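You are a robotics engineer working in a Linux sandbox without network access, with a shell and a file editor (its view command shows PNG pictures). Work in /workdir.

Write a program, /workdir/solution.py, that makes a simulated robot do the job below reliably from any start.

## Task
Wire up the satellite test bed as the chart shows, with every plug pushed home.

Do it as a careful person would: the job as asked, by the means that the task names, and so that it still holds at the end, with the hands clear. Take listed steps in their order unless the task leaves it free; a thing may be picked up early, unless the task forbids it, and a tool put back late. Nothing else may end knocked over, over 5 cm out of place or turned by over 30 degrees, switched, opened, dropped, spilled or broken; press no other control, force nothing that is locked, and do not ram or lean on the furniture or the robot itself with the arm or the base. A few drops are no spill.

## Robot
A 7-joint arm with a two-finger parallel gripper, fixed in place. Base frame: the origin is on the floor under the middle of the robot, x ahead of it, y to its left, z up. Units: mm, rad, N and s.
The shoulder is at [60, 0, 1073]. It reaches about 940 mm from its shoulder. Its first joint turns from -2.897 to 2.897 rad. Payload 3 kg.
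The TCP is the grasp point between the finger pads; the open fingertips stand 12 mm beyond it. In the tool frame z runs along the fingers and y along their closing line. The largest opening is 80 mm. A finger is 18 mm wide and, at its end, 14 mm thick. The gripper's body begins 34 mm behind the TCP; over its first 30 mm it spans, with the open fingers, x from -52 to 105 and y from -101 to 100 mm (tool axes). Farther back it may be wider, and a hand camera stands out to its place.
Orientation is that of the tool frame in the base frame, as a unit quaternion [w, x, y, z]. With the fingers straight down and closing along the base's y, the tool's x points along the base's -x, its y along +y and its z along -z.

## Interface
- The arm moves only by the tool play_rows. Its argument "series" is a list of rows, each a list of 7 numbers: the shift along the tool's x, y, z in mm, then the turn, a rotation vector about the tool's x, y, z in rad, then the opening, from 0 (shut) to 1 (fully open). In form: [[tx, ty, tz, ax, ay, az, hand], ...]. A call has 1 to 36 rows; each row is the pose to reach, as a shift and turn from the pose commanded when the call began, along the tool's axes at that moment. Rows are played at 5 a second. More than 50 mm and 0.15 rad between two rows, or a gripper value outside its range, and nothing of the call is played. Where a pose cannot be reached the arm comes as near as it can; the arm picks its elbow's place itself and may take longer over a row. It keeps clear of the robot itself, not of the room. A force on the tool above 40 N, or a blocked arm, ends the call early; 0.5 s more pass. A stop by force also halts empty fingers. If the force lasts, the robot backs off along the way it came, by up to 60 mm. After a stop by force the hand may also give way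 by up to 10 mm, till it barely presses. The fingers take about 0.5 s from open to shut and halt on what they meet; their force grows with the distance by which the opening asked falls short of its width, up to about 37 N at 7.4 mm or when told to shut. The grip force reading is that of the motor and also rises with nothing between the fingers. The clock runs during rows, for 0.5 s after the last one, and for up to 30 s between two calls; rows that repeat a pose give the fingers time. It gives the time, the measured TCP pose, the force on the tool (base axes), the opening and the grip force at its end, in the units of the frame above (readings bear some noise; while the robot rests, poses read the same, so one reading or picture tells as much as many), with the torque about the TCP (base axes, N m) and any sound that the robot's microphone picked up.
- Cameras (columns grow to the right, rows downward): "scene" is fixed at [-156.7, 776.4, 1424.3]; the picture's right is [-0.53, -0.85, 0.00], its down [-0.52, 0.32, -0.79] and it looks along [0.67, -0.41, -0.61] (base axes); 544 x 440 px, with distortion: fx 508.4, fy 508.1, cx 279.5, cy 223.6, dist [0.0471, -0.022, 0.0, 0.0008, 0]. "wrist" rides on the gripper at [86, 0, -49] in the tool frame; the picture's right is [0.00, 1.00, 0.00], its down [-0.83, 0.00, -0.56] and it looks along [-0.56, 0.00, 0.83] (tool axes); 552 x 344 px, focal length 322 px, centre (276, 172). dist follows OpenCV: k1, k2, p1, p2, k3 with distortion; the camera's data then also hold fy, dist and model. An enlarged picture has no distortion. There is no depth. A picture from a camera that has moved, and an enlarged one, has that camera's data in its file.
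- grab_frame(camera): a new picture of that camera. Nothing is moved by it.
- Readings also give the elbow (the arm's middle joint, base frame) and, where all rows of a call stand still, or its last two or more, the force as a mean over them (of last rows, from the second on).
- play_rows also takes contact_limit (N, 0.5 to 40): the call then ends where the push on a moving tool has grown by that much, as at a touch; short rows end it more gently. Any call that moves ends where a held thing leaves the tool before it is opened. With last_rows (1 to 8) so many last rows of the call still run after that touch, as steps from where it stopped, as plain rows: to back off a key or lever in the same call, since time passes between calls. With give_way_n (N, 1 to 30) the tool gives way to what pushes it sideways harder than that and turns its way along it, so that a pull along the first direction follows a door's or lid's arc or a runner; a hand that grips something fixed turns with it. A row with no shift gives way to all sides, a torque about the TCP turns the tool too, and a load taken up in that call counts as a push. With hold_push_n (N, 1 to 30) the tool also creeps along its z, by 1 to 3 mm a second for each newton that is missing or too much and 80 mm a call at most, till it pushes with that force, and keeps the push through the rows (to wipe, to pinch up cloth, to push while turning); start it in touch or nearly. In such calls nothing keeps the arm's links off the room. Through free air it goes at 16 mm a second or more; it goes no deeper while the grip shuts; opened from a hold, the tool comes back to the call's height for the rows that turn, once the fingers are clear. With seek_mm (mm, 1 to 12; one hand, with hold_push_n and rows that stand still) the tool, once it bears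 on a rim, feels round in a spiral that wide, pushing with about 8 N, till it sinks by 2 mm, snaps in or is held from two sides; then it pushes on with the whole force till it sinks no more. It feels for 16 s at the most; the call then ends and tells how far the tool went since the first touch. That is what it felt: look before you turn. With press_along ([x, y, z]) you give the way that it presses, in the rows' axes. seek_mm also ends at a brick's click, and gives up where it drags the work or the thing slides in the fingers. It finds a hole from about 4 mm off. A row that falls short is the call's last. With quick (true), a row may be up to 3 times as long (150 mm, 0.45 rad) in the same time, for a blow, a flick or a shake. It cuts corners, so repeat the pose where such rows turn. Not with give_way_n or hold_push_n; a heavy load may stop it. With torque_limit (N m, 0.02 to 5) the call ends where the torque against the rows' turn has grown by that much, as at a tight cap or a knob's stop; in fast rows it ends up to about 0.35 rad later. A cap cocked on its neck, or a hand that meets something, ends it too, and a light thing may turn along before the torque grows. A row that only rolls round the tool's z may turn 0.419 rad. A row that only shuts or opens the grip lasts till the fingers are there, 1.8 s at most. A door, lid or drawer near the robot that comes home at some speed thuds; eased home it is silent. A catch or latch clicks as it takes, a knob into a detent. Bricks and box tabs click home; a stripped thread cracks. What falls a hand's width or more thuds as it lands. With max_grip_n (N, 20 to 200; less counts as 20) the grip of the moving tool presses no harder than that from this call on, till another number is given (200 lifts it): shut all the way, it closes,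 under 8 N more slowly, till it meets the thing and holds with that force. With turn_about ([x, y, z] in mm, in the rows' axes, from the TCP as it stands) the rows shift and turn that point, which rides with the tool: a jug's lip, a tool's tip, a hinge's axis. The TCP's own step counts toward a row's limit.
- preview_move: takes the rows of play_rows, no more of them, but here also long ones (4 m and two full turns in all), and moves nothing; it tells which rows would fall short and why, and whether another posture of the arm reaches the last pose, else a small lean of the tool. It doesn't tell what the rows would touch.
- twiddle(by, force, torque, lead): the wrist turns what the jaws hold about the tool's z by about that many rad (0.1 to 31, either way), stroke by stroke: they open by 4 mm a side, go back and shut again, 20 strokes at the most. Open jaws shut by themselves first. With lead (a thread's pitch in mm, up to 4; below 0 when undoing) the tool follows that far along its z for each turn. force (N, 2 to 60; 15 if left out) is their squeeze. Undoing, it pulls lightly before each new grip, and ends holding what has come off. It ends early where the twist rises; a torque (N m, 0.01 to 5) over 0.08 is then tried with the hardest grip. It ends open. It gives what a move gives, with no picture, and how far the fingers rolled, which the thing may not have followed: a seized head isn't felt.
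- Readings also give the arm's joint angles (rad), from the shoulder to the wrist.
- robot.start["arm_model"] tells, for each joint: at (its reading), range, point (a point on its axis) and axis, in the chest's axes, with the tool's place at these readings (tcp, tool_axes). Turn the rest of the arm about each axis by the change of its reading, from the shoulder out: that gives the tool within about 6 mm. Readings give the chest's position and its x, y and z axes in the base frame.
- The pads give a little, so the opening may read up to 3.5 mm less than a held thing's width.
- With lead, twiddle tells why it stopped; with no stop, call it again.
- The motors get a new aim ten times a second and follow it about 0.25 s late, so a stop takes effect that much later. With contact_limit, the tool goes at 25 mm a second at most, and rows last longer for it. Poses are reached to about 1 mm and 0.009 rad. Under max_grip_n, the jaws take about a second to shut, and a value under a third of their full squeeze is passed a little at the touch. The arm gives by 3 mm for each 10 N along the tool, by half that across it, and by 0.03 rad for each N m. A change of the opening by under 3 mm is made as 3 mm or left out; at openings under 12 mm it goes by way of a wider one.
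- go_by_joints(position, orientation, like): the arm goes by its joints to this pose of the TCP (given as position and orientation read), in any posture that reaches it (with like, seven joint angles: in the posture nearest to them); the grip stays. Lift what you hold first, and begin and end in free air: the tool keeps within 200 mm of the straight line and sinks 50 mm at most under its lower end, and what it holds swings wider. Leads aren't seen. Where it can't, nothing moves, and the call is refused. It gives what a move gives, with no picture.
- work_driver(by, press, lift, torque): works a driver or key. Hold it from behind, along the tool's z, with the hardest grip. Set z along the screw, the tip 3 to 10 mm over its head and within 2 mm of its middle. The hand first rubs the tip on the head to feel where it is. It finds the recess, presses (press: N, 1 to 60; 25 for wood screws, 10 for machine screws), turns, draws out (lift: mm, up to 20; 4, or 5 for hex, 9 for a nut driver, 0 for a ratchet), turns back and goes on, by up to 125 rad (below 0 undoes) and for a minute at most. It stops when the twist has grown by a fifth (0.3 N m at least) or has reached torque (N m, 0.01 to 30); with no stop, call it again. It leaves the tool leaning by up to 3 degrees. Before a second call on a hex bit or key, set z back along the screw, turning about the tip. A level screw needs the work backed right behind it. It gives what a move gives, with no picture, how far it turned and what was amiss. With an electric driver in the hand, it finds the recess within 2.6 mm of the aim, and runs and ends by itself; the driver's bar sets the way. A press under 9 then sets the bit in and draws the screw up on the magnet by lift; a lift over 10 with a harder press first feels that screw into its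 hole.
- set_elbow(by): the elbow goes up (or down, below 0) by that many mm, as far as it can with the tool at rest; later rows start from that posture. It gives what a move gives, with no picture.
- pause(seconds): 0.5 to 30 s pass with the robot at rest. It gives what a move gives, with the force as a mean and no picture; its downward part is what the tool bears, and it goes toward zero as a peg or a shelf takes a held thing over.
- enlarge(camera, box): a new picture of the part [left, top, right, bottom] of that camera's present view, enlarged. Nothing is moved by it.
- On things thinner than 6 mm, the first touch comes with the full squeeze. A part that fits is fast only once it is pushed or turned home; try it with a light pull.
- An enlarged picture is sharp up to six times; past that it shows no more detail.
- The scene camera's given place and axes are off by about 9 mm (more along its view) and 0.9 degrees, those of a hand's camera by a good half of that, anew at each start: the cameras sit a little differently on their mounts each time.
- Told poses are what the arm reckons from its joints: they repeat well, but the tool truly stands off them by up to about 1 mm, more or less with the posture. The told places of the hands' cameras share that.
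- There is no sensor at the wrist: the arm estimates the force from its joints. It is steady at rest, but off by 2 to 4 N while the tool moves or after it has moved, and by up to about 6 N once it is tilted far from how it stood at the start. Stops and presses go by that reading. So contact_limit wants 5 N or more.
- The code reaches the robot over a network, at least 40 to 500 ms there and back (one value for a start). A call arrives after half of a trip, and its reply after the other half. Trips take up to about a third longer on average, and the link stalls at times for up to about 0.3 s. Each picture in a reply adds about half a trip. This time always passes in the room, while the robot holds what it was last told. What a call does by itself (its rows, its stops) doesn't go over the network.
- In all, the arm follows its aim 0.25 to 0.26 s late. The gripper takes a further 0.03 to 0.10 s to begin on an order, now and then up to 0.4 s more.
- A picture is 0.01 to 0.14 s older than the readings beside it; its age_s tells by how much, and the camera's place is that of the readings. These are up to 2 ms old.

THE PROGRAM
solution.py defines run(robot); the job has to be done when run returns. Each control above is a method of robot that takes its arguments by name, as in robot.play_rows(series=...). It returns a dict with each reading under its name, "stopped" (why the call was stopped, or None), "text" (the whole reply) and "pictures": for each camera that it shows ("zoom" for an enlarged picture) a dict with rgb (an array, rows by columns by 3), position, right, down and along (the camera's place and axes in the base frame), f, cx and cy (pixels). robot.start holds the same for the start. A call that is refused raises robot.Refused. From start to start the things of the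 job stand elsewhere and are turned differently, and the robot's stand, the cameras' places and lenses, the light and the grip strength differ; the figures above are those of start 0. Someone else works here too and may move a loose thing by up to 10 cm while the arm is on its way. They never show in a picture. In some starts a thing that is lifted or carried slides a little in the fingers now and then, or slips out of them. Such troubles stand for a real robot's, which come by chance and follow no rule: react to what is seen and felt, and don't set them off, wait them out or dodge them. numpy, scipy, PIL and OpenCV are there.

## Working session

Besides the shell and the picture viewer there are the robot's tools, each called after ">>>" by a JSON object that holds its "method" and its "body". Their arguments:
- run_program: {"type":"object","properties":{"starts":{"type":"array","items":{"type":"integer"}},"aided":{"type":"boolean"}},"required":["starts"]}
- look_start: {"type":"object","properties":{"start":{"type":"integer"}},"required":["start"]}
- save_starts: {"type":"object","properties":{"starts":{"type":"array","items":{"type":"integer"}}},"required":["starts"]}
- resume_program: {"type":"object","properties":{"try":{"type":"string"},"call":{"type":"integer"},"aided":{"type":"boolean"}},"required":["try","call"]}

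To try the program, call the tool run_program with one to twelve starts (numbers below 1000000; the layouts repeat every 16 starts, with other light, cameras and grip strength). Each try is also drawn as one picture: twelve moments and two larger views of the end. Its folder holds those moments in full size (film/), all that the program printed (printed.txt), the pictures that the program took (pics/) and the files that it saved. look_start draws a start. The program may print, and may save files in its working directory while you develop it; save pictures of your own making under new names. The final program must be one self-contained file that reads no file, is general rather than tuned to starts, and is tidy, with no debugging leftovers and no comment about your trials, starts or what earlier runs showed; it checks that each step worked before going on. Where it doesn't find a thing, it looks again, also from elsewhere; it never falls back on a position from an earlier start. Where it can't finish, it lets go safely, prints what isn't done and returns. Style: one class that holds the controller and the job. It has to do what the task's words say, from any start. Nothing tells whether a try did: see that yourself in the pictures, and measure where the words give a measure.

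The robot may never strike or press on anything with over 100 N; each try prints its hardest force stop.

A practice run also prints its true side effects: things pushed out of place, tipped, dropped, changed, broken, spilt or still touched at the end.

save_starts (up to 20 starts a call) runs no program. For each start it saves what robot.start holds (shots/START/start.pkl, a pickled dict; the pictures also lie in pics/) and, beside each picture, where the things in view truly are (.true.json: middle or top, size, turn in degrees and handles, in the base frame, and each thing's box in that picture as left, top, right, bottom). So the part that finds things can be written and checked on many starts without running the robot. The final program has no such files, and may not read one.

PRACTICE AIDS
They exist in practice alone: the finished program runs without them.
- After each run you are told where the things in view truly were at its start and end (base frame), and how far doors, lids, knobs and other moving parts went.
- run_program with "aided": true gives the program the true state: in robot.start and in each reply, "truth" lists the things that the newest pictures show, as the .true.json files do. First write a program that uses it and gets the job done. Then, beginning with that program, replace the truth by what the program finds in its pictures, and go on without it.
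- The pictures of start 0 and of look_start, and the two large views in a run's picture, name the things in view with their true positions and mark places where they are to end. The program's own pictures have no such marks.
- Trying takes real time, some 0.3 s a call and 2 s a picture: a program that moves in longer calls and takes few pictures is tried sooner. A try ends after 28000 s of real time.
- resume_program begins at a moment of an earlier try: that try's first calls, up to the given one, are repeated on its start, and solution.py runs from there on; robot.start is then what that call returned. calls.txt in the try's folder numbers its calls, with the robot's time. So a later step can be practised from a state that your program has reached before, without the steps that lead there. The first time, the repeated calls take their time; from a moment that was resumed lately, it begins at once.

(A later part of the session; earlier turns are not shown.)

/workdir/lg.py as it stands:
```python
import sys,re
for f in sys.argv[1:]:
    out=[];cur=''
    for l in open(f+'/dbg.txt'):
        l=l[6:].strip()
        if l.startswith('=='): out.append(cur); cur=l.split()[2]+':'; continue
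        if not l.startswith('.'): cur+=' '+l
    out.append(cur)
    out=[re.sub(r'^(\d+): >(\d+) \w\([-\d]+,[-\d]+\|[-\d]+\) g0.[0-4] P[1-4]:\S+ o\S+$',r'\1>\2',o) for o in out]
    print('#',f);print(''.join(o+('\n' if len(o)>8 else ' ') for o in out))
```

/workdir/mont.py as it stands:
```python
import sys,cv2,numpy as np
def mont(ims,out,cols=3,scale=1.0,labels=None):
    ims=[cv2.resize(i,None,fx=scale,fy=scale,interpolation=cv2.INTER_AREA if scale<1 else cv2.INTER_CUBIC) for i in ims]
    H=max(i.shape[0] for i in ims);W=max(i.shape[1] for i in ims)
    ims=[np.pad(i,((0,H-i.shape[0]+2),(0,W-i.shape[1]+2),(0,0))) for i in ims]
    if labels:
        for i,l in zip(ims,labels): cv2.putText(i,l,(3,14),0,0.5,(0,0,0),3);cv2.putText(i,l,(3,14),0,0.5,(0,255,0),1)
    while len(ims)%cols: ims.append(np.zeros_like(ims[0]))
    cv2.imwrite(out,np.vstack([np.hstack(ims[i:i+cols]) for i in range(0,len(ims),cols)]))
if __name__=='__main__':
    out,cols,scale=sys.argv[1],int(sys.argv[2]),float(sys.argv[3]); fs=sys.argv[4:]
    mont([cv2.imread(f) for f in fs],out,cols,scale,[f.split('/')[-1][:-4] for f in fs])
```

```bash
cd /workdir && cat src/c_leads.py src/b_chart.py; cat dev_tail.py; cat mk.py
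```

```text
# ---------------------------------------------------------------- plugs and cables

def new_plug(name, p, R, socket=None):
    return Record(name=name, p=p, R=R, socket=socket)


def seated_plug(socket):
    return new_plug(SOCKET_KINDS[socket], SOCKETS[socket] - COLLAR * X, np.eye(3), socket)


def socket_holding(plug):
    """The socket that a plug's pin sticks in, if any."""
    for socket, gap in enumerate(SOCKETS - plug.p - (COLLAR + KINDS[plug.name].pin) * plug.R[:, 0]):
        if gap[0] < -1 and length(gap[1:]) < 5:
            return socket
    return None


def heading(plug):
    return np.arctan2(plug.R[1, 0], plug.R[0, 0])


def lean(plug):
    """How far a plug is rolled off its flat side."""
    return np.arctan(plug.R[2, 1] / plug.R[2, 2])


def plug_scores(views, name, places, turns, half):
    """How much the views look like a plug of this half width with its boot and cable, for each place and turn."""
    body = grid([-9, -4.5, 0, 4.5, 9], [2.5 - half, 0, half - 2.5], [0]).reshape(-1, 3)
    round_it = np.array([[x, side * y, 0] for side in (-1, 1) for x, y in
                         [(-18, 7), (-8, half + 5), (0, half + 5), (8, half + 5), (17, half), (22, 3)]])
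    boot = grid([-17.5, -16, -14.5], [-1.5, 1.5], [2]).reshape(-1, 3)
    cable = grid([-22, -25, -28], [0], [-0.5]).reshape(-1, 3)
    body, round_it, boot, cable = (places[:, None, None] + part @ turns.swapaxes(1, 2)
                                   for part in (body, round_it, boot, cable))
    filled = score = 0
    for view in views:
        own = view.masks[name]
        filled += sample(view, (own + view.coloured) / 2, body).mean(-1) / len(views)
        score += (0.4 * sample(view, view.black, boot).mean(-1) + 0.15 * sample(view, own, cable).mean(-1)
                  - 0.4 * sample(view, own, round_it).mean(-1)) / len(views)
    return score + filled - 2 * np.maximum(0, 0.75 - filled)


def find_plugs(views, name, places):
    """What may be plugs of a kind at any of the given places, each with its score, the surest first."""
    round_each = places[:, None] + grid([-4, 0, 4], [-4, 0, 4], [0]).reshape(-1, 3)
    shown = np.array([sample(view, view.masks[name], round_each).mean(-1) for view in views])
    places = places[(shown.mean(0) > 0.45) & (shown.min(0) > 0.2)]
    turns = np.array([attitude(yaw) for yaw in np.arange(-np.pi, np.pi, np.pi / 24)])
    half = KINDS[name].width / 2
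    scores = np.max([plug_scores(views, name, places, turns, seen) - 0.1 * (seen < half) for seen in {half, REST}], 0)
    found, boots = [], places[:, None] - 16 * turns[:, :, 0]
    while scores.size and scores.max() > 0.6:
        k, turn = np.unravel_index(scores.argmax(), scores.shape)
        found.append((scores.max(), new_plug(name, places[k], turns[turn])))
        scores[(abs((places - places[k]) @ turns[turn]) < [26, half + 6, 40]).all(1)] = 0
        scores[length(boots - boots[k, turn]) < 7] = 0
    return found


def body_corners(name):
    """The corners of a plug's coloured body."""
    turn = np.arange(0, 2 * np.pi, np.pi / 10) + np.pi / 20
    ring = np.c_[0 * turn, np.cos(turn), np.sin(turn)]
    if KINDS[name].flat:
        core, profile = np.sign(ring) * [0, 10.5, 5.5], [(-12, 0.2), (-11.3, 1.35), (-10.5, 1.5), (11.3, 1.45), (12, 0.2)]
    else:
        core, profile = 0, [(-12, 5.2), (-9.8, 6.9), (11, 6.9), (12, 6.2)]
    return np.vstack([core + radius * ring + x * X for x, radius in profile])


def cover(view, mask, plug):
    """The share of a plug's body that falls on a mask of this view."""
    return sample(view, mask, plug.p + 0.8 * body_corners(plug.name) @ plug.R.T).mean()


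def outline(view, plug, reach):
    """Points of the plug's body on its outline in a view, the outline's normals, and where it is seen along them."""
    corners = body_corners(plug.name)
    pixels = project(view, plug.p + corners @ plug.R.T)
    hull = cv2.convexHull(pixels.astype(np.float32), returnPoints=False)[:, 0]
    edges = np.roll(pixels[hull], -1, 0) - pixels[hull]
    run = np.r_[0, np.cumsum(length(edges))]
    part, edge = np.modf(np.interp(np.arange(0.5, 100) * run[-1] / 100, run, np.arange(len(run))))
    edge = edge.astype(int)
    points = corners[hull[edge]] + part[:, None] * (np.roll(corners[hull], -1, 0) - corners[hull])[edge]
    normals = (edges[:, ::-1] * [1, -1] / length(edges)[:, None])[edge]
    steps = np.linspace(-reach, reach, 41) * view.f / length(plug.p - view.p)
    lines = project(view, plug.p + points @ plug.R.T)[:, None] + steps[:, None] * normals[:, None]
    own, coloured = (ndimage.map_coordinates(mask, [lines[..., 1], lines[..., 0]], order=1, cval=1.0)
                     for mask in (view.masks[plug.name], view.coloured))
    clear = (own[:, :3].min(1) > 0.6) & (coloured[:, -3:].max(1) < 0.4) & ((coloured - own).max(1) < 0.4)
    crossing = lines[np.arange(len(lines)), np.argmax(own < 0.5, axis=1)]
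    return points[clear], normals[clear], (crossing * normals).sum(1)[clear]


def fit_plug(views, plug):
    """The plug, moved so that its outline fits all views, and the share of the outline that does."""
    for reach in (5.0, 4.0, 3.0, 2.0, 1.5):
        outlines = [outline(view, plug, reach) for view in views]
        start = np.r_[plug.p, Rotation.from_matrix(plug.R).as_euler("ZYX"), 0.0]

        def misfit(x):
            errors = [(project(view, x[:3] + points @ attitude(*x[3:6]).T) * normals).sum(1) + x[6] - seen
                      for view, (points, normals, seen) in zip(views, outlines)]
            return np.r_[np.concatenate(errors), (x - start) * [0.1, 0.1, 0.1, 1, 1, 1 if KINDS[plug.name].flat else 1e3, 1]]

        fit = least_squares(misfit, start, x_scale=[1, 1, 1, 0.05, 0.05, 0.05, 1], loss="cauchy", f_scale=reach / 2)
        plug = new_plug(plug.name, fit.x[:3], attitude(*fit.x[3:6]), plug.socket)
    return plug, np.sum(abs(fit.fun[:-7]) < 1.5) / (100 * len(views))


def cable_points(views, plug):
    """Points on the cables round a plug, but for the stretch that leaves its own boot."""
    axes = attitude(heading(plug))
    local = grid(np.arange(-64, 65, 2), np.arange(-40, 41, 2), np.arange(-4, 56, 1.5))
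    space = plug.p * [1, 1, 0] + local @ axes.T
    found = []
    for name in KINDS:
        ridge = np.ones(space.shape[:3])
        for view in views:
            blurred = cv2.GaussianBlur(view.masks[name], (0, 0), 1.3 * view.f / length(plug.p - view.p))
            seen = sample(view, blurred, space, outside=0.7)
            ridge *= seen * (seen > 0.5)
        points = space[(ridge > 0.5) & (ridge == ndimage.maximum_filter1d(ridge, 7, axis=2))]
        if name == plug.name:
            x, y, z = ((points - plug.p) @ plug.R).T
            body = (x > -17) & (x < 24) & (abs(y) < KINDS[name].width / 2 + 2.5)
            points = points[~(body | (x < 0) & (abs(y) < 5) & (z < 5))]
        found.append(points)
    return np.vstack(found)


def black_edge(view, plug, start, way, across, span):
    """The first step from the plug's colour to black along a line in the plug's frame; nan if there is none."""
    steps = np.arange(0, span, 0.05)
    band = start + np.outer(steps, way)[:, None] + np.outer(np.linspace(-0.6, 0.6, 13), across)
    band = plug.p + np.nan_to_num(band) @ plug.R.T
    chroma = sample(view, cv2.GaussianBlur(np.ptp(view.rgb, axis=2).astype(np.float32), (0, 0), 1.0), band).mean(1)
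    coloured = np.maximum.accumulate(chroma * (sample(view, view.masks[plug.name], band).mean(1) > 0.5))
    black = np.flatnonzero(chroma < 0.3 * coloured)
    if not len(black):
        return np.full(3, np.nan)
    fall = np.maximum(1e-6, -np.gradient(chroma)) ** 2 * (abs(steps - steps[black[0]]) < 0.5)
    return start + np.average(steps, weights=fall) * way


def boot_place(view, plug):
    """Where the foot of a held plug's black boot is seen, in the plug's supposed frame; None if it isn't."""
    aside = 0.0
    for _ in range(2):
        foot = black_edge(view, plug, np.array([-BODY, aside, 10]), -Z, Y, 11)
        left, right = (black_edge(view, plug, foot - (BOOT_RADIUS - 0.3) * Z + side * 5.8 * Y, -side * Y, Z, 5)[1]
                       for side in (1, -1))
        aside = (left + right) / 2
    if not 0.85 < (left - right) / (2 * BOOT_RADIUS) < 1.2:
        return None
    eye = (view.p - plug.p) @ plug.R
    return eye + ([-BODY, aside, foot[2]] - eye) * 2 * BOOT_RADIUS / (left - right)


def trace(view, plug, others):
    """Follow the cable from a plug; for each other plug, how badly it would do as the far end, and the way there."""
    def root(end):
        rays = end.p - np.outer([BOOT, BOOT + 6], end.R[:, 0]) - view.p
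        near, far = view.p + rays * (4 - view.p[2]) / rays[:, 2:]
        return near, np.arctan2(*(far - near)[1::-1])

    support = np.maximum(view.masks[plug.name], 0.6 * np.maximum(view.coloured, view.black))
    support = np.minimum(1, 1.2 * cv2.GaussianBlur(support, (0, 0), 1.0))
    step, bends = 6.0, np.array([-0.6, -0.4, -0.25, -0.14, -0.06, 0, 0.06, 0.14, 0.25, 0.4, 0.6])
    goals = [root(other) for other in others]
    at, way = (np.array([start]) for start in root(plug))
    cost, paths, best = np.zeros(1), at[:, None], [(60.0, None)] * len(others)
    for run in np.arange(step, CABLE_LENGTH + 60, step):
        way = np.add.outer(way, bends).ravel()
        at = np.repeat(at, len(bends), 0) + step * direction(way)
        seen = sample(view, support, np.array([at, at - step / 2 * direction(way)]), outside=0.6).mean(0)
        cost = np.add.outer(cost, 3 * bends ** 2).ravel() + 1.5 * (1 - seen)
        order = np.argsort(cost)
        cells = np.c_[at[:, :2] / 1.5, wrap(way) / 0.15].round() @ [1e6, 1e2, 1]
        keep = order[np.sort(np.unique(cells[order], return_index=True)[1])[:700]]
        at, way, cost = at[keep], way[keep], cost[keep]
        paths = np.concatenate([paths[keep // len(bends)], at[:, None]], axis=1)
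        for k, (goal, leaving) in enumerate(goals):
            arrival = (cost + (length(at - goal) / 6) ** 2 + (wrap(way - leaving - np.pi) / 0.6) ** 2
                       + ((run - CABLE_LENGTH) / 20) ** 2)
            if arrival.min() < best[k][0]:
                best[k] = arrival.min(), paths[arrival.argmin()]
    return best


# ---------------------------------------------------------------- the chart

def terminal_rows(rgb):
    """Each straight row of black dots on white that has one dot for each socket, the bed's left first."""
    value = rgb.max(2).astype(np.float32)
    paper = cv2.morphologyEx(value, cv2.MORPH_CLOSE, np.ones((25, 25)))
    disc = cv2.getStructuringElement(cv2.MORPH_ELLIPSE, (7, 7))
    ink = cv2.morphologyEx((value < 0.5 * paper).astype(np.uint8), cv2.MORPH_OPEN, disc)
    _, _, stats, middles = cv2.connectedComponentsWithStats(ink)
    dots = middles[(stats[:, 2:4].max(1) < 26) & (stats[:, 4] > 0.6 * stats[:, 2] * stats[:, 3])]
    dots = dots[np.argsort(-dots[:, 0])]
    for first, last in itertools.combinations(dots, 2):
        span = length(last - first)
        way = (last - first) / span
        along, aside = (dots - first) @ way, (dots - first) @ [-way[1], way[0]]
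        row = dots[(abs(aside) < 3) & (along > -1) & (along < span + 1)]
        if len(row) == len(SOCKETS):
            yield row


def read_chart(rgb, cast):
    """The pairs of sockets that the chart's coloured lines join; None if it can't be read."""
    masks = {name: colour_mask(to_hsv(rgb, cast), name, pale=0.08) for name in KINDS}

    def inked(name, pixels):
        return ndimage.map_coordinates(masks[name], [pixels[..., 1], pixels[..., 0]], order=1) > 0.4

    def corner(name, dot, outward, pitch):
        ways = direction(outward + np.arange(-0.9, 0.9, 0.01))[:, None, :2]
        rays = dot + ways * np.arange(0.4 * pitch, 8 * pitch)[:, None]
        blank = ~np.any([inked(other, rays) for other in KINDS], axis=0)
        ended = np.cumsum(ndimage.minimum_filter1d(blank, int(pitch / 4), axis=1, mode="constant"), axis=1) > 0
        line = inked(name, rays) & ~ended
        best = line.sum(1).argmax()
        return rays[best, np.flatnonzero(line[best])[-3]] if line[best].sum() > 0.3 * pitch else None

    for row in terminal_rows(rgb):
        pitch = length(row[-1] - row[0]) / len(row)
        outward = np.arctan2(*(row[-1] - row[0])[::-1]) + np.pi / 2
        corners = [corner(name, dot, outward, pitch) for name, dot in zip(SOCKET_KINDS, row)]
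        if any(c is None for c in corners):
            continue
        drawn = {(i, j): inked(SOCKET_KINDS[i], np.linspace(corners[i], corners[j], 100)).mean()
                 for i, j in itertools.combinations(range(len(row)), 2)}
        links = []
        for name in KINDS:
            sockets = [k for k, kind in enumerate(SOCKET_KINDS) if kind == name]
            links += max(pairings(sockets), key=lambda pairs: min(drawn[pair] for pair in pairs))
        if min(drawn[link] for link in links) > 0.65:
            return links
    return None




# ================= development logging (not part of the final program)
import pickle, time, traceback
np.set_printoptions(precision=1, suppress=True, linewidth=200, legacy='1.25')
_S = Record(f=None, n=0, w=None, t0=time.time(), pics=[], pushing=False, calls=0, j=np.zeros((2, 7)) + [[9], [-9]])
def _log(*a):
    if _S.f is None: _S.f = open('dbg.txt', 'w')
    print('%5.0f' % (_S.w.reply['time'] if _S.w else 0), *a, file=_S.f, flush=True)
def _v(x, n=1): return '[' + ' '.join('%.*f' % (n, q) for q in x) + ']'
def _pl(p):
    if p is None: return 'None'
    e = np.degrees(Rotation.from_matrix(p.R).as_euler('ZYX'))
    if getattr(p, 'socket', None) is not None: return '%s#%d' % (p.name[0], p.socket)
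    if abs(e[1:]).max() < 3: return '%s(%.0f,%.0f|%.0f)' % (p.name[0], *p.p[:2], e[0])
    return '%s(%.0f,%.0f,%.1f|%.0f,%.0f,%.0f)' % (p.name[0], *p.p, *e)
def _wrap(name, after=None, before=None):
    f = getattr(Wiring, name)
    def g(self, *a, **k):
        _S.w = self
        if before: before(self, *a, **k)
        r = f(self, *a, **k)
        if after: after(self, r, *a, **k)
        return r
    setattr(Wiring, name, g)
def _dump(tag, w, **k):
    pics = [{**p, 'rgb': cv2.imencode('.png', np.asarray(p['rgb']))[1]} for p in _S.pics]
    pickle.dump(dict(bed=w.bed, mount=w.mount, cast=w.cast, pics=pics, leads=w.leads, seated=w.seated, links=w.links,
                     failed=w.failed, shoulder=w.shoulder, camera=w.camera, aside=w.aside, call=_S.calls, **k), open('%02d_%s.pkl' % (_S.n, tag), 'wb'))
def _clear(w, *a, **k): _S.pics = []
def _studied(w, v, pic): _S.pics.append(pic); _S.view = v
def _over0(w):
    if _S.n >= _MAX: raise RuntimeError('dev limit')
    _S.n += 1; _S.pics = []; _dump('state', w); _log('== cycle', _S.n, 'call', _S.calls, 'real %.0f' % (time.time() - _S.t0))
def _over(w, r):
    _dump('over', w); v = view_of(_S.pics[0], w.mount, w.bed); im = v.rgb[:, :, ::-1].copy()
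    for i, l in enumerate(w.leads):
        for u in project(v, l.cable)[::2]: cv2.circle(im, tuple(np.int32(u.round())), 1, [(255,255,255),(0,0,0),(0,255,0)][i % 3], -1)
        for p in l.plugs: cv2.putText(im, str(i), tuple(np.int32(project(v, p.p)) + [10, 0]), 0, 0.5, (0, 255, 0), 2)
    cv2.imwrite('%02d_over.png' % _S.n, im[20:480, 40:-40])
    if len(_S.pics) > 1: _log('VIEWS', len(_S.pics))
    _log('. joints', _v(w.reply['joint angles']))
def _insp(w, r, plug):
    _dump('insp', w, plug=plug, result=r); ims = []; _S.plug = r[0] or plug
    for pic in _S.pics:
        v = view_of(pic, w.mount, w.bed); im = v.rgb[:, :, ::-1].copy(); ims.append(im)
        if r[0] is not None:
            for u in project(v, r[1]): cv2.circle(im, tuple(np.int32(u.round())), 1, (0, 255, 0), -1)
            cv2.polylines(im, [cv2.convexHull(np.int32(project(v, r[0].p + body_corners(plug.name) @ r[0].R.T).round()))], True, (255, 255, 255))
    cv2.imwrite('%02d_insp.png' % _S.n, np.hstack(ims)); _log(_pl(r[0]) if r[0] else 'NONE ' + _pl(plug))
def _move(w, r, p=None, R=None, *a, **k):
    o = w.reply
    if not _S.pushing and (not r or o.get('heard')):
        why = str(o['stopped'] or o.get('out of reach, approached as far as the arm can'))
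        _log('.' if k.get('step') == 1.2 and 'as was asked' in why else '!', 'in', traceback.extract_stack()[-3].name, 'to', p is not None and _v(p, 0), 'at', _v(w.p, 0),
             'guard' if 'as was asked' in why else why[:110], o.get('heard') or '')
def _boot(w, r):
    _S.k = getattr(_S, 'k', 0) + 1; cv2.imwrite('%02d_hand%03d.png' % (_S.n, _S.k), _S.view.rgb[:, :, ::-1])
    _log('. B' if r is not None and abs(r[0] + 13) < 1.5 and abs(r[2] - 4.2) < 0.8 and abs(r[1]) < 0.7 else 'B', r if r is None else _v(r))
def _tip(w):
    if not w.held: return w.p
    h = w.in_hand(); t = h.p + (COLLAR + KINDS[h.name].pin) * h.R[:, 0]; return t - SOCKETS[abs(SOCKETS[:, 1] - t[1]).argmin()] - KINDS[h.name].pin * X
def _push0(w, u): _S.pushing = True; _S.u = u; _S.stages = 0; _S.tip = _tip(w); _log('. P', _tip(w))
def _push(w, r, *a):
    _S.pushing = False
    if w.held: _log(('P%d' % _S.stages if r else 'NOSNAP') + ('' if r and _S.stages < 5 else _v(_S.tip)) + ':%.1f' % _tip(w)[0])
def _play(w, r, *a):
    j = w.reply['joint angles']; _S.j = np.array([np.minimum(_S.j[0], j), np.maximum(_S.j[1], j)])
    if _S.pushing: _S.stages += 1; _log('.  ', 'SNAP' * w.snapped + 'STOP' * (not r) + str(_tip(w)) + 'F%.0f,%.0f,%.0f' % tuple((w.reply['ft_force'] - _S.u) @ attitude(w.bed[3])))
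def _out(w, r, s):
    _log('o%.1f' % r)
    if not r < 1: cv2.imwrite('%02d_out%d.png' % (_S.n, s), _S.view.rgb[:, :, ::-1])
def _grip(w, plug, g):
    kind = 'TOW' + _v(g.pull[:2], 0) if g.pull is not None else 'TOPPLE' if not g.opening else 'MAKESHIFT' if g.makeshift else ''
    _log('g%.1f' % g.cost + kind + ('' if g.cost < 0.5 else _v((g.p - plug.p) @ attitude(heading(plug)), 0) + 'e%.0f' % ((g.entry - g.p) @ attitude(heading(plug))).sum()))
_wrap('play', _play); _wrap('studied', _studied); _wrap('look_over', _over, _over0); _wrap('inspect', _insp, _clear); _wrap('move', _move)
_wrap('held_boot', _boot); _wrap('drive_home', _push, _push0); _wrap('stands_out', _out); _wrap('close_on', None, _grip)
_wrap('survey', lambda w, r: _log('. bed', w.bed, w.mount * [1, 1, 1, 1e3, 1e3, 1e3], w.cast * 100))
_wrap('read_links', lambda w, r: _log('. links', w.links, 'calls', _S.calls) or _S.calls == 24 or _log('CHARTCALLS', _S.calls))
_wrap('connect', None, lambda w, p, s: _log('>%d' % s))
for _n in ('still_there', 'close_on', 'carry', 'holds_well', 'insert', 'secure', 'gap_fits'):
    _wrap(_n, lambda w, r, *a, _n=_n, **k: r or _log('FAILED', _n, '(%.1f)' % w.reply['finger_gap']))
for _n in ('put_down', 'press_home', 'unwind', 'unplug'):
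    _wrap(_n, lambda w, r, *a, _n=_n, **k: _log(_n.upper(), '' if r is None else '%.1f' % r))
_wrap('wide_picture', lambda w, r: w.links or cv2.imwrite('chart%d.png' % _S.calls, r['rgb'][:, :, ::-1]))
class _Count:
    def __init__(s, r): s.r = r
    def __getattr__(s, k):
        if k not in ('start', 'Refused'): _S.calls += 1
        return getattr(s.r, k)
def run(robot):
    try:
        if _RESUME:
            D = pickle.loads(_RESUME); w = Wiring.__new__(Wiring); w.robot = _Count(robot); w.reply = robot.pause(seconds=0.5); w.opening = 30; w.held = None
            for k in ('bed', 'mount', 'cast', 'leads', 'seated', 'links', 'failed', 'shoulder', 'camera', 'aside'): setattr(w, k, D[k])
            if isinstance(w.links, list): w.links = dict(w.links + [l[::-1] for l in w.links])
            _S.calls = D['call'] + 1; w.failed = []; w.survey = w.read_links = lambda: None
        else: w = Wiring(_Count(robot))
        _S.w = w
        exec(_HOOK)
        w.work()
        _log('END real %.0f' % (time.time() - _S.t0), *['%s-%s' % tuple(p.socket for p in l.plugs) for l in w.leads], 'j', _v(_S.j[0, 2:]), _v(_S.j[1, 2:]))
    except Exception:
        _log(traceback.format_exc()); print(traceback.format_exc()[-600:])
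    _dump('last', _S.w)
import sys,glob,pickle,os
core=''.join(open(f).read() for f in sorted(glob.glob('/workdir/src/*.py')))
open('/workdir/core.py','w').write(core)
if sys.argv[1:]==['final']: out=core
else:
    R=open(sys.argv[1],'rb').read() if sys.argv[1:] else None
    if R: print('resume at call',pickle.loads(R)['call'])
    out=core+open('/workdir/dev_tail.py').read()+'_RESUME=%r\n_HOOK=%r\n_MAX=%s\n'%(R,os.environ.get('HOOK',''),os.environ.get('MAX','35'))
compile(out,'s','exec')
open('/workdir/solution.py','w').write(out)
```

```bash
cd /workdir && python lg.py runs/018_start36 runs/018_start26 | cut -c1-260; ls runs/018_start36 | head -150 | tr '\n' ' '
```

```text
# runs/018_start36
 1: >6 r(-40,-64|-30) g0.6[-1 -1 10]e0 P3:-0.3 o-0.1
2: >7 b(-44,61|24) g0.5[-6 0 9]e0 P5[-6.8 -0.1 -0.2]:0.1 o0.1
3>4 4: >3 r(-30,230|-12) g0.3 B None FAILED holds_well (12.5) FAILED insert (12.5) ! in put_down to [-84 175 16] at [-84 174 19] guard PUT_DOWN
5: >3 r(-79,175,9.2|-1,7,-0) g0.0 P3:-0.3 o0.5
6: VIEWS 3 >0 y(-99,175,7.5|5,4,-0) g4.8TOW[-108 19][-114 31 5]e0
7: >0 y(-210,183,9.3|-21,-6,-0) g0.0 P3:0.4 o-0.1
8: >1 y(-140,151|-50) g0.0 B [-14.6 -0.2 4.0] P4:1.2 o-0.2
9>5 10: >8 r(-48,-226|-47) g0.6[-1 -1 10]e0 P3:-0.3 o-0.3
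11>9 12>11 13: >10 r(-62,-102|-7) g7.1[-1 0 7]e0 B None P4:0.0 ! in withdraw to [-34 -288 210] at [-28 -285 162] guard o0.3
14: >2 b(-176,-231,15.7|-122,-16,57) g2.9TOPPLE[0 14 16]e-46 FAILED close_on (8.0)
15: >2 b(-155,-256,12.3|-101,0,89) g1.0TOPPLE[-0 -14 16]e46 FAILED close_on (8.0)
16: >2 b(-183,-251,12.1|-115,-0,88) g1.1TOPPLE[0 14 16]e-46 FAILED close_on (8.0)
17: >2 b(-139,-265,12.3|-93,2,91) g1.0TOPPLE[0 -14 16]e46 FAILED close_on (8.0)
18: >2 b(-185,-259,12.2|-115,-0,89) g2.0TOPPLE[4 14 18]e-46 FAILED still_there (0.0) FAILED close_on (0.0)
19: >2 NONE b(-184,-262|-113) g7.7TOW[18 47][-55 -1 6]e0 ! in <genexpr> to [-164 -210 14] at [-163 -211 17] guard FAILED close_on (17.9)
20: >2 b(-184,-259,12.7|-116,-1,89) g3.8TOPPLE[0 14 16]e-46 FAILED close_on (8.0)
21: >2 b(-140,-269,12.5|-95,1,88) g1.1TOPPLE[0 14 16]e-46 FAILED close_on (8.0)
22: >2 b(-98,-278,14.4|-76,6,90) g1.0TOPPLE[-0 -14 16]e46 FAILED still_there (0.0) FAILED close_on (0.0)
23: >2 b(-98,-279,13.8|-76,6,91) g4.0TOPPLE[-0 14 16]e-46 FAILED close_on (8.0)
24: >2 b(-82,-277,13.3|-70,3,89) g1.0TOPPLE[-0 -14 16]e46 FAILED close_on (8.0)
25: >2 b(-122,-297,12.4|-86,0,90) g1.0TOPPLE[0 -14 16]e46 FAILED close_on (8.0)
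26: >2 b(-162,-293,12.1|-101,-1,89) g1.5TOPPLE[0 14 16]e-46 FAILED close_on (8.0)
27: >2 b(-107,-290,12.2|-79,-1,89) g1.5TOPPLE[-0 14 16]e-46 FAILED close_on (8.0)
28: >2 b(-73,-279,14.0|-64,3,95) g2.1TOPPLE[-0 -14 16]e46 FAILED close_on (8.0)
29: >2 b(-113,-307,13.5|-82,4,89) g2.5TOPPLE[0 14 16]e-46 FAILED close_on (8.0)
30: >2 b(-90,-306,14.4|-72,9,90) g1.0TOPPLE[-0 14 16]e-46 FAILED close_on (8.0)
31: >2 b(-58,-293,12.8|-35,2,90) g7.7TOW[-41 28][-49 -0 0]e0 ! in tow to [-137 -236 18] at [-101 -261 19] guard
32: UNWIND >2 b(-65,-295,12.4|-44,1,89) g7.9TOW[-36 35][-78 -1 0]e0 ! in tow to [-156 -207 17] at [-124 -236 19] guard
33: >2 b(-81,-302,13.7|-64,4,89) g2.0TOPPLE[-2 14 17]e-46 FAILED close_on (8.0)
34: VIEWS 6 >2 b(-52,-284,11.7|-30,1,91) g7.8TOW[-42 28][-158 8 2]e0 FAILED still_there (17.9) FAILED close_on (17.9)
35: VIEWS 6 >2 b(-52,-284,12.1|-33,-1,87) g7.9TOW[-40 30][-77 6 1]e0 ! in <genexpr> to [-113 -237 14] at [-112 -238 17] guard FAILED close_on (17.9) END real 2329 3-4 5-8 6-10 7-None 9-11 0-1 j [-1.3 0.8 -0.3 0.1 -2.3] [0.2 2.7 1.1 2.0 1.4]

# runs/018_start26
 1: >6 r(-44,-24|-25) g0.6[-1 -1 10]e0 P3:0.3 o-0.3
2>8 3>9 4>11 5>2 6: >10 r(-69,-79|-16) g0.0 B [-12.3 0.0 3.4] P4:0.1 o-0.8
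7: >7 b(-121,27|-43) g0.0 B [-12.4 -0.4 3.3] B [-12.5 -0.3 3.2] P3:-0.1 o0.0
8>4 9: >3 r(-68,350|56) g0.5 P4:-0.8 o0.1
10: >5 NONE r(-136,-98|45)
11: >0 y(-131,219|-1) g3.5MAKESHIFT[0 0 7]e0 PUT_DOWN
12: >0 y(-140,230|-34) g1.3[0 0 7]e0 P4:-0.1 o0.3
13: >1 y(-113,188|-36) g1.2[-0 0 7]e-9 B [-14.5 0.1 4.2] P4:0.9 o0.4
14: >5 r(-138,-98|44) g4.1[1 -1 11]e-9 ! in close_on to False at [-135 -101 26] stopped in row 1: the force on the tool passed its limit at 79 N (the readings are from after the stop); the c FAILED gap_fits (14.1) ! in take to [-152 -117 29] at [-139 -105 25] 
15: UNWIND >5 NONE r(-122,-100|45) g4.7TOW[-87 -67][-97 12 6]e0
16>5 17: o0.7 PRESS_HOME -0.0 o0.7 o0.4 o0.3 o0.1 o0.1 o-0.1 o-0.0 o0.1 o-0.6 o-0.5 o-0.5 END real 1273 3-4 5-8 6-10 2-7 9-11 0-1 j [-0.3 0.9 -0.9 -0.1 -1.3] [2.5 2.8 0.4 2.0 1.8]

01_hand001.png 01_hand002.png 01_insp.pkl 01_insp.png 01_over.pkl 01_over.png 01_state.pkl 02_hand003.png 02_hand004.png 02_insp.pkl 02_insp.png 02_over.pkl 02_over.png 02_state.pkl 03_hand005.png 03_hand006.png 03_insp.pkl 03_insp.png 03_over.pkl 03_over.png 03_state.pkl 04_hand007.png 04_hand008.png 04_insp.pkl 04_insp.png 04_over.pkl 04_over.png 04_state.pkl 05_hand009.png 05_hand010.png 05_insp.pkl 05_insp.png 05_over.pkl 05_over.png 05_state.pkl 06_insp.pkl 06_insp.png 06_over.pkl 06_over.png 06_state.pkl 07_hand011.png 07_hand012.png 07_insp.pkl 07_insp.png 07_over.pkl 07_over.png 07_state.pkl 08_hand013.png 08_hand014.png 08_insp.pkl 08_insp.png 08_over.pkl 08_over.png 08_state.pkl 09_hand015.png 09_hand016.png 09_insp.pkl 09_insp.png 09_over.pkl 09_over.png 09_state.pkl 10_hand017.png 10_hand018.png 10_insp.pkl 10_insp.png 10_over.pkl 10_over.png 10_state.pkl 11_hand019.png 11_hand020.png 11_insp.pkl 11_insp.png 11_over.pkl 11_over.png 11_state.pkl 12_hand021.png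 12_hand022.png 12_insp.pkl 12_insp.png 12_over.pkl 12_over.png 12_state.pkl 13_hand023.png 13_hand024.png 13_insp.pkl 13_insp.png 13_over.pkl 13_over.png 13_state.pkl 14_insp.pkl 14_insp.png 14_over.pkl 14_over.png 14_state.pkl 15_insp.pkl 15_insp.png 15_over.pkl 15_over.png 15_state.pkl 16_insp.pkl 16_insp.png 16_over.pkl 16_over.png 16_state.pkl 17_insp.pkl 17_insp.png 17_over.pkl 17_over.png 17_state.pkl 18_insp.pkl 18_insp.png 18_over.pkl 18_over.png 18_state.pkl 19_insp.pkl 19_insp.png 19_over.pkl 19_over.png 19_state.pkl 20_insp.pkl 20_insp.png 20_over.pkl 20_over.png 20_state.pkl 21_insp.pkl 21_insp.png 21_over.pkl 21_over.png 21_state.pkl 22_insp.pkl 22_insp.png 22_over.pkl 22_over.png 22_state.pkl 23_insp.pkl 23_insp.png 23_over.pkl 23_over.png 23_state.pkl 24_insp.pkl 24_insp.png 24_over.pkl 24_over.png 24_state.pkl 25_insp.pkl 25_insp.png 25_over.pkl 25_over.png 25_state.pkl 26_insp.pkl 
```

```bash
cd /workdir && d=runs/018_start36; python mont.py v/a.png 2 0.9 $d/01_over.png $d/03_over.png $d/13_over.png $d/14_over.png $d/21_over.png $d/35_over.png
```

```text
(no output)
```

View /workdir/v/a.png

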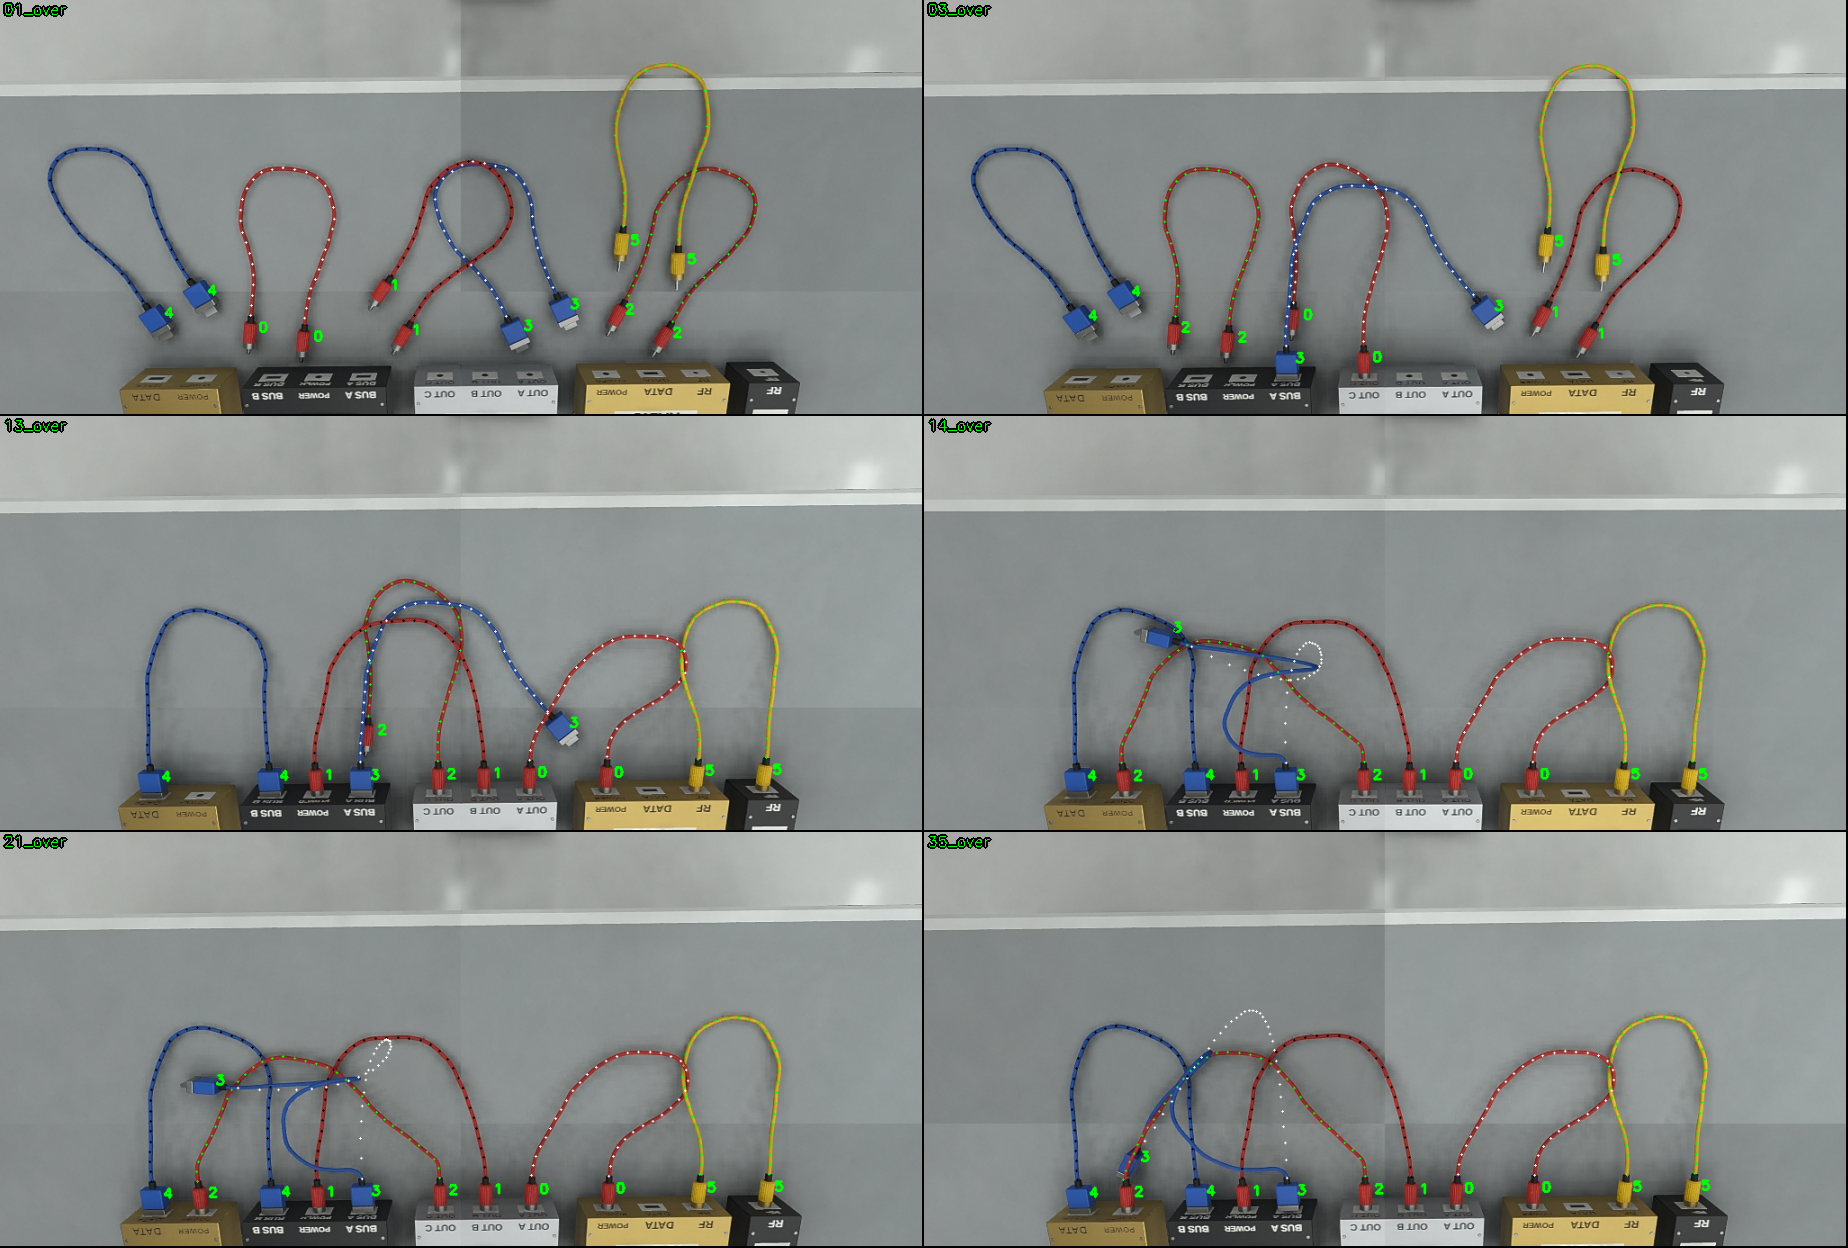

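```bash
cd /workdir && for d in runs/009_* runs/010_* runs/011_* runs/014_* runs/016_* runs/018_*; do python lg.py $d | grep -E " g([2-9]|1[0-9])\.[0-9]|B None" | grep -v TOPPLE | sed "s|^|$(basename $d) |" | cut -c1-230; done
```

```text
014_start17 9: VIEWS 2 >3 r(-82,351|-18) g4.8TOW[-100 45][-103 12 6]e0
014_start17 12: >9 b(-90,-381|-62) g3.3MAKESHIFT[0 0 6]e0 ! in withdraw to [-94 -382 180] at [-95 -382 179] None thud PUT_DOWN
014_start17 14: >4 r(-69,143,10.7|3,12,-0) g6.3TOW[-38 -32][-97 -75 2]e0
014_start17 15: >4 r(-121,164|60) g5.4TOW[-40 -102][-142 -22 6]e0 ! in tow to [-214 -72 16] at [-193 -22 18] guard
014_start17 19: >4 r(-134,118|80) g2.4[-1 1 10]e25 NOSNAP[-6.8 0.1 0.1]:2.5 B [-15.2 -0.1 3.1] o0.2
014_start18 11: >4 r(-109,187|-11) g2.4[0 -1 9]e-31 B [-11.3 0.2 4.3] B [-11.3 -0.2 4.0] NOSNAP[-7.9 0.2 0.3]:-0.9 o0.1
014_start20 2: >7 b(-44,61|25) g3.3MAKESHIFT[0 0 6]e0 PUT_DOWN
014_start20 9: >2 b(-69,113|37) g3.5MAKESHIFT[-0 1 10]e0 PUT_DOWN
014_start20 14: VIEWS 2 >10 r(-57,-103|-9) g4.2TOW[-69 12][-62 2 6]e0 ! in withdraw to [-188 -79 180] at [-185 -79 84] guard ! in withdraw to [-191 -78 80] at [-186 -79 83] guard ! in withdraw to [-188 -79 180] at [-181 -79 97] gu
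014_start37 8: >7 b(-52,79|-51) g3.5MAKESHIFT[-0 -1 10]e0 PUT_DOWN
014_start37 9: >7 b(-72,80|-50) g3.3MAKESHIFT[0 0 6]e0 PUT_DOWN
014_start37 13: >7 b(-73,82|-50) g4.1TOW[-28 41][-54 6 6]e0
014_start47  1: >2 b(-29,164|-26) g3.5MAKESHIFT[-1 -0 8]e0 PUT_DOWN
014_start47 7: >1 y(-116,76|52) g4.2TOW[-69 -14][-44 37 6]e0
016_start19 8>3 9>9 10>11 11: >0 y(-49,243|-22) g4.4TOW[-81 39][-80 5 6]e0
016_start24 4>7 5>4 6: >8 r(-71,-295|-38) g5.9TOW[-46 19][-138 -40 6]e0
016_start24 10: >8 r(-112,-269|-29) g4.3TOW[-63 31][-72 -4 6]e0
016_start24 11: >8 r(-168,-246|-33) g3.5MAKESHIFT[0 0 6]e0 PUT_DOWN
016_start24 12>8 13: >5 r(-115,-257|-67) g2.0[2 -1 10]e-9 B [-11.7 -0.2 5.1] P3:-1.0 o0.1
016_start24 14: >9 b(-152,-299|-8) g3.9TOW[-50 5][-37 -1 6]e0
016_start25 8: VIEWS 2 >9 b(-146,-205|22) g0.6[5 0 7]e0 B None B [1.1 0.3 4.5] ! in insert to [-34 -208 38] at [-38 -208 39] guard FAILED insert (23.1) PUT_DOWN
016_start27 6>2 7: >7 b(-77,35|-26) g4.4TOW[-80 41][-72 1 6]e0
016_start27 11>9 12: >11 b(-26,-401|-22) g3.4MAKESHIFT[-1 -0 7]e0 PUT_DOWN
016_start27 13>11 14: >0 y(-62,183|-42) g4.4TOW[-69 58][-76 -3 5]e0
016_start29 5: >0 y(-67,214|-34) g0.2 B [-15.7 0.2 4.3] B None FAILED holds_well (12.7) FAILED insert (12.7) ! in put_down to [-84 336 15] at [-83 336 19] guard PUT_DOWN
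016_start29 14: >5 NONE r(-146,-92|60) g4.5TOW[-55 -71][-79 11 6]e0
016_start29 17: >0 y(-60,336,11.3|-30,14,-0) g2.8[3 1 5]e15 B None B None P5[-5.6 -0.1 -0.9]:5.8 o0.9 PRESS_HOME -0.6
016_start30 6: >9 b(-69,-239,7.2|-55,4,-0) g3.5MAKESHIFT[0 -1 9]e0 ! in put_down to [-131 -240 18] at [-132 -240 19] guard PUT_DOWN
016_start30 13: >0 y(-85,262|4) g4.0TOW[-50 -2][-44 2 6]e0
018_start26 11: >0 y(-131,219|-1) g3.5MAKESHIFT[0 0 7]e0 PUT_DOWN
018_start26 14: >5 r(-138,-98|44) g4.1[1 -1 11]e-9 ! in close_on to False at [-135 -101 26] stopped in row 1: the force on the tool passed its limit at 79 N (the readings are from after the stop); the c FAILED gap_fits (14.1) ! in
018_start26 15: UNWIND >5 NONE r(-122,-100|45) g4.7TOW[-87 -67][-97 12 6]e0
018_start28 11: VIEWS 2 >3 r(-38,351|27) g7.7TOW[-45 -23][-35 -0 6]e0
018_start33 2>4 3>5 4: >11 b(-79,-306|-62) g3.5MAKESHIFT[-0 -1 10]e0 PUT_DOWN
018_start33 10: >2 b(-116,71|37) g4.2TOW[-55 -43][-62 -1 6]e0
018_start33 11: >2 b(-172,33|53) g0.0 B None FAILED holds_well (23.1) FAILED insert (23.1) ! in put_down to [-142 117 14] at [-142 117 18] guard PUT_DOWN
018_start33 14: >9 b(-119,-300|-85) g4.5MAKESHIFT[-0 1 10]e15 ! in put_down to [-153 -299 18] at [-152 -299 30] guard PUT_DOWN
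018_start36 3>4 4: >3 r(-30,230|-12) g0.3 B None FAILED holds_well (12.5) FAILED insert (12.5) ! in put_down to [-84 175 16] at [-84 174 19] guard PUT_DOWN
018_start36 6: VIEWS 3 >0 y(-99,175,7.5|5,4,-0) g4.8TOW[-108 19][-114 31 5]e0
018_start36 11>9 12>11 13: >10 r(-62,-102|-7) g7.1[-1 0 7]e0 B None P4:0.0 ! in withdraw to [-34 -288 210] at [-28 -285 162] guard o0.3
018_start36 19: >2 NONE b(-184,-262|-113) g7.7TOW[18 47][-55 -1 6]e0 ! in <genexpr> to [-164 -210 14] at [-163 -211 17] guard FAILED close_on (17.9)
018_start36 31: >2 b(-58,-293,12.8|-35,2,90) g7.7TOW[-41 28][-49 -0 0]e0 ! in tow to [-137 -236 18] at [-101 -261 19] guard
018_start36 32: UNWIND >2 b(-65,-295,12.4|-44,1,89) g7.9TOW[-36 35][-78 -1 0]e0 ! in tow to [-156 -207 17] at [-124 -236 19] guard
018_start36 34: VIEWS 6 >2 b(-52,-284,11.7|-30,1,91) g7.8TOW[-42 28][-158 8 2]e0 FAILED still_there (17.9) FAILED close_on (17.9)
018_start36 35: VIEWS 6 >2 b(-52,-284,12.1|-33,-1,87) g7.9TOW[-40 30][-77 6 1]e0 ! in <genexpr> to [-113 -237 14] at [-112 -238 17] guard FAILED close_on (17.9) END real 2329 3-4 5-8 6-10 7-None 9-11 0-1 j [-1.3 0.8 -0.3 0.1 -2.3]
018_start39 3>5 4>9 5>11 6>10 7: >6 r(-159,-120|45) g0.0 B [-5.6 0.1 5.5] B None FAILED holds_well (12.9) FAILED insert (12.9) PUT_DOWN
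018_start39 12: >0 y(-60,147|-65) g0.9[5 -1 10]e0 B None ! in carry to [-70 338 70] at [-67 202 68] guard FAILED carry (12.6) ! in put_down to [-126 205 17] at [-126 206 57] guard PUT_DOWN
018_start39 14: >0 y(-35,236|38) g4.9TOW[-102 42][-49 84 6]e0
018_start45 14: >5 r(-82,-40,8.3|43,6,0) g3.0[-4 -1 8]e-31 FAILED close_on (18.7)
018_start45 15: >5 r(-57,-18,8.2|47,5,-0) g5.7TOW[-42 -27][-128 32 5]e0
018_start45 16: >5 r(-72,-32,8.1|42,5,0) g5.5TOW[-91 -62][-113 17 5]e0
018_start53 1>0 2>2 3: >4 r(-81,325|-17) g5.8TOW[-49 7][-146 -21 6]e0
018_start53 4>1 5>5 6>10 7>6 8>8 9: >7 b(-73,41|-55) g3.9TOW[-29 41][-39 0 6]e0
```

```bash
cd /workdir && d=runs/018_start26; e=runs/018_start36; python mont.py v/a.png 1 1 $d/14_insp.png $e/13_insp.png; python mont.py v/b.png 2 0.8 $e/13_hand*.png $d/14_over.png $d/15_over.png; grep -n -A14 "cycle 14 " $d/dbg.txt | cut -c1-250; grep -n "79 N" -B8 -A2 $d/calls.txt | cut -c1-330
```

```text
170:  823 == cycle 14 call 463 real 1023
171-  828 . joints [0.1 -0.3 0.8 1.7 0.2 2.0 0.0]
172-  828 >5
173-  841 r(-138,-98|44)
174-  841 g4.1[1 -1 11]e-9
175-  855 ! in close_on to False at [-135 -101 26] stopped in row 1: the force on the tool passed its limit at 79 N (the readings are from after the stop); the c 
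176-  855 FAILED gap_fits (14.1)
177-  856 ! in take to [-152 -117 29] at [-139 -105 25] stopped in row 3: the force on the tool passed its limit at 40 N (the readings are from after the stop); the c 
178-  867 PUT_DOWN 
179-  867 == cycle 15 call 489 real 1068
180-  877 UNWIND 
181-  879 . joints [0.8 -0.2 0.1 1.7 0.1 1.9 0.2]
182-  879 >5
183-  892 NONE r(-122,-100|45)
184-  892 g4.7TOW[-87 -67][-97 12 6]e0
```

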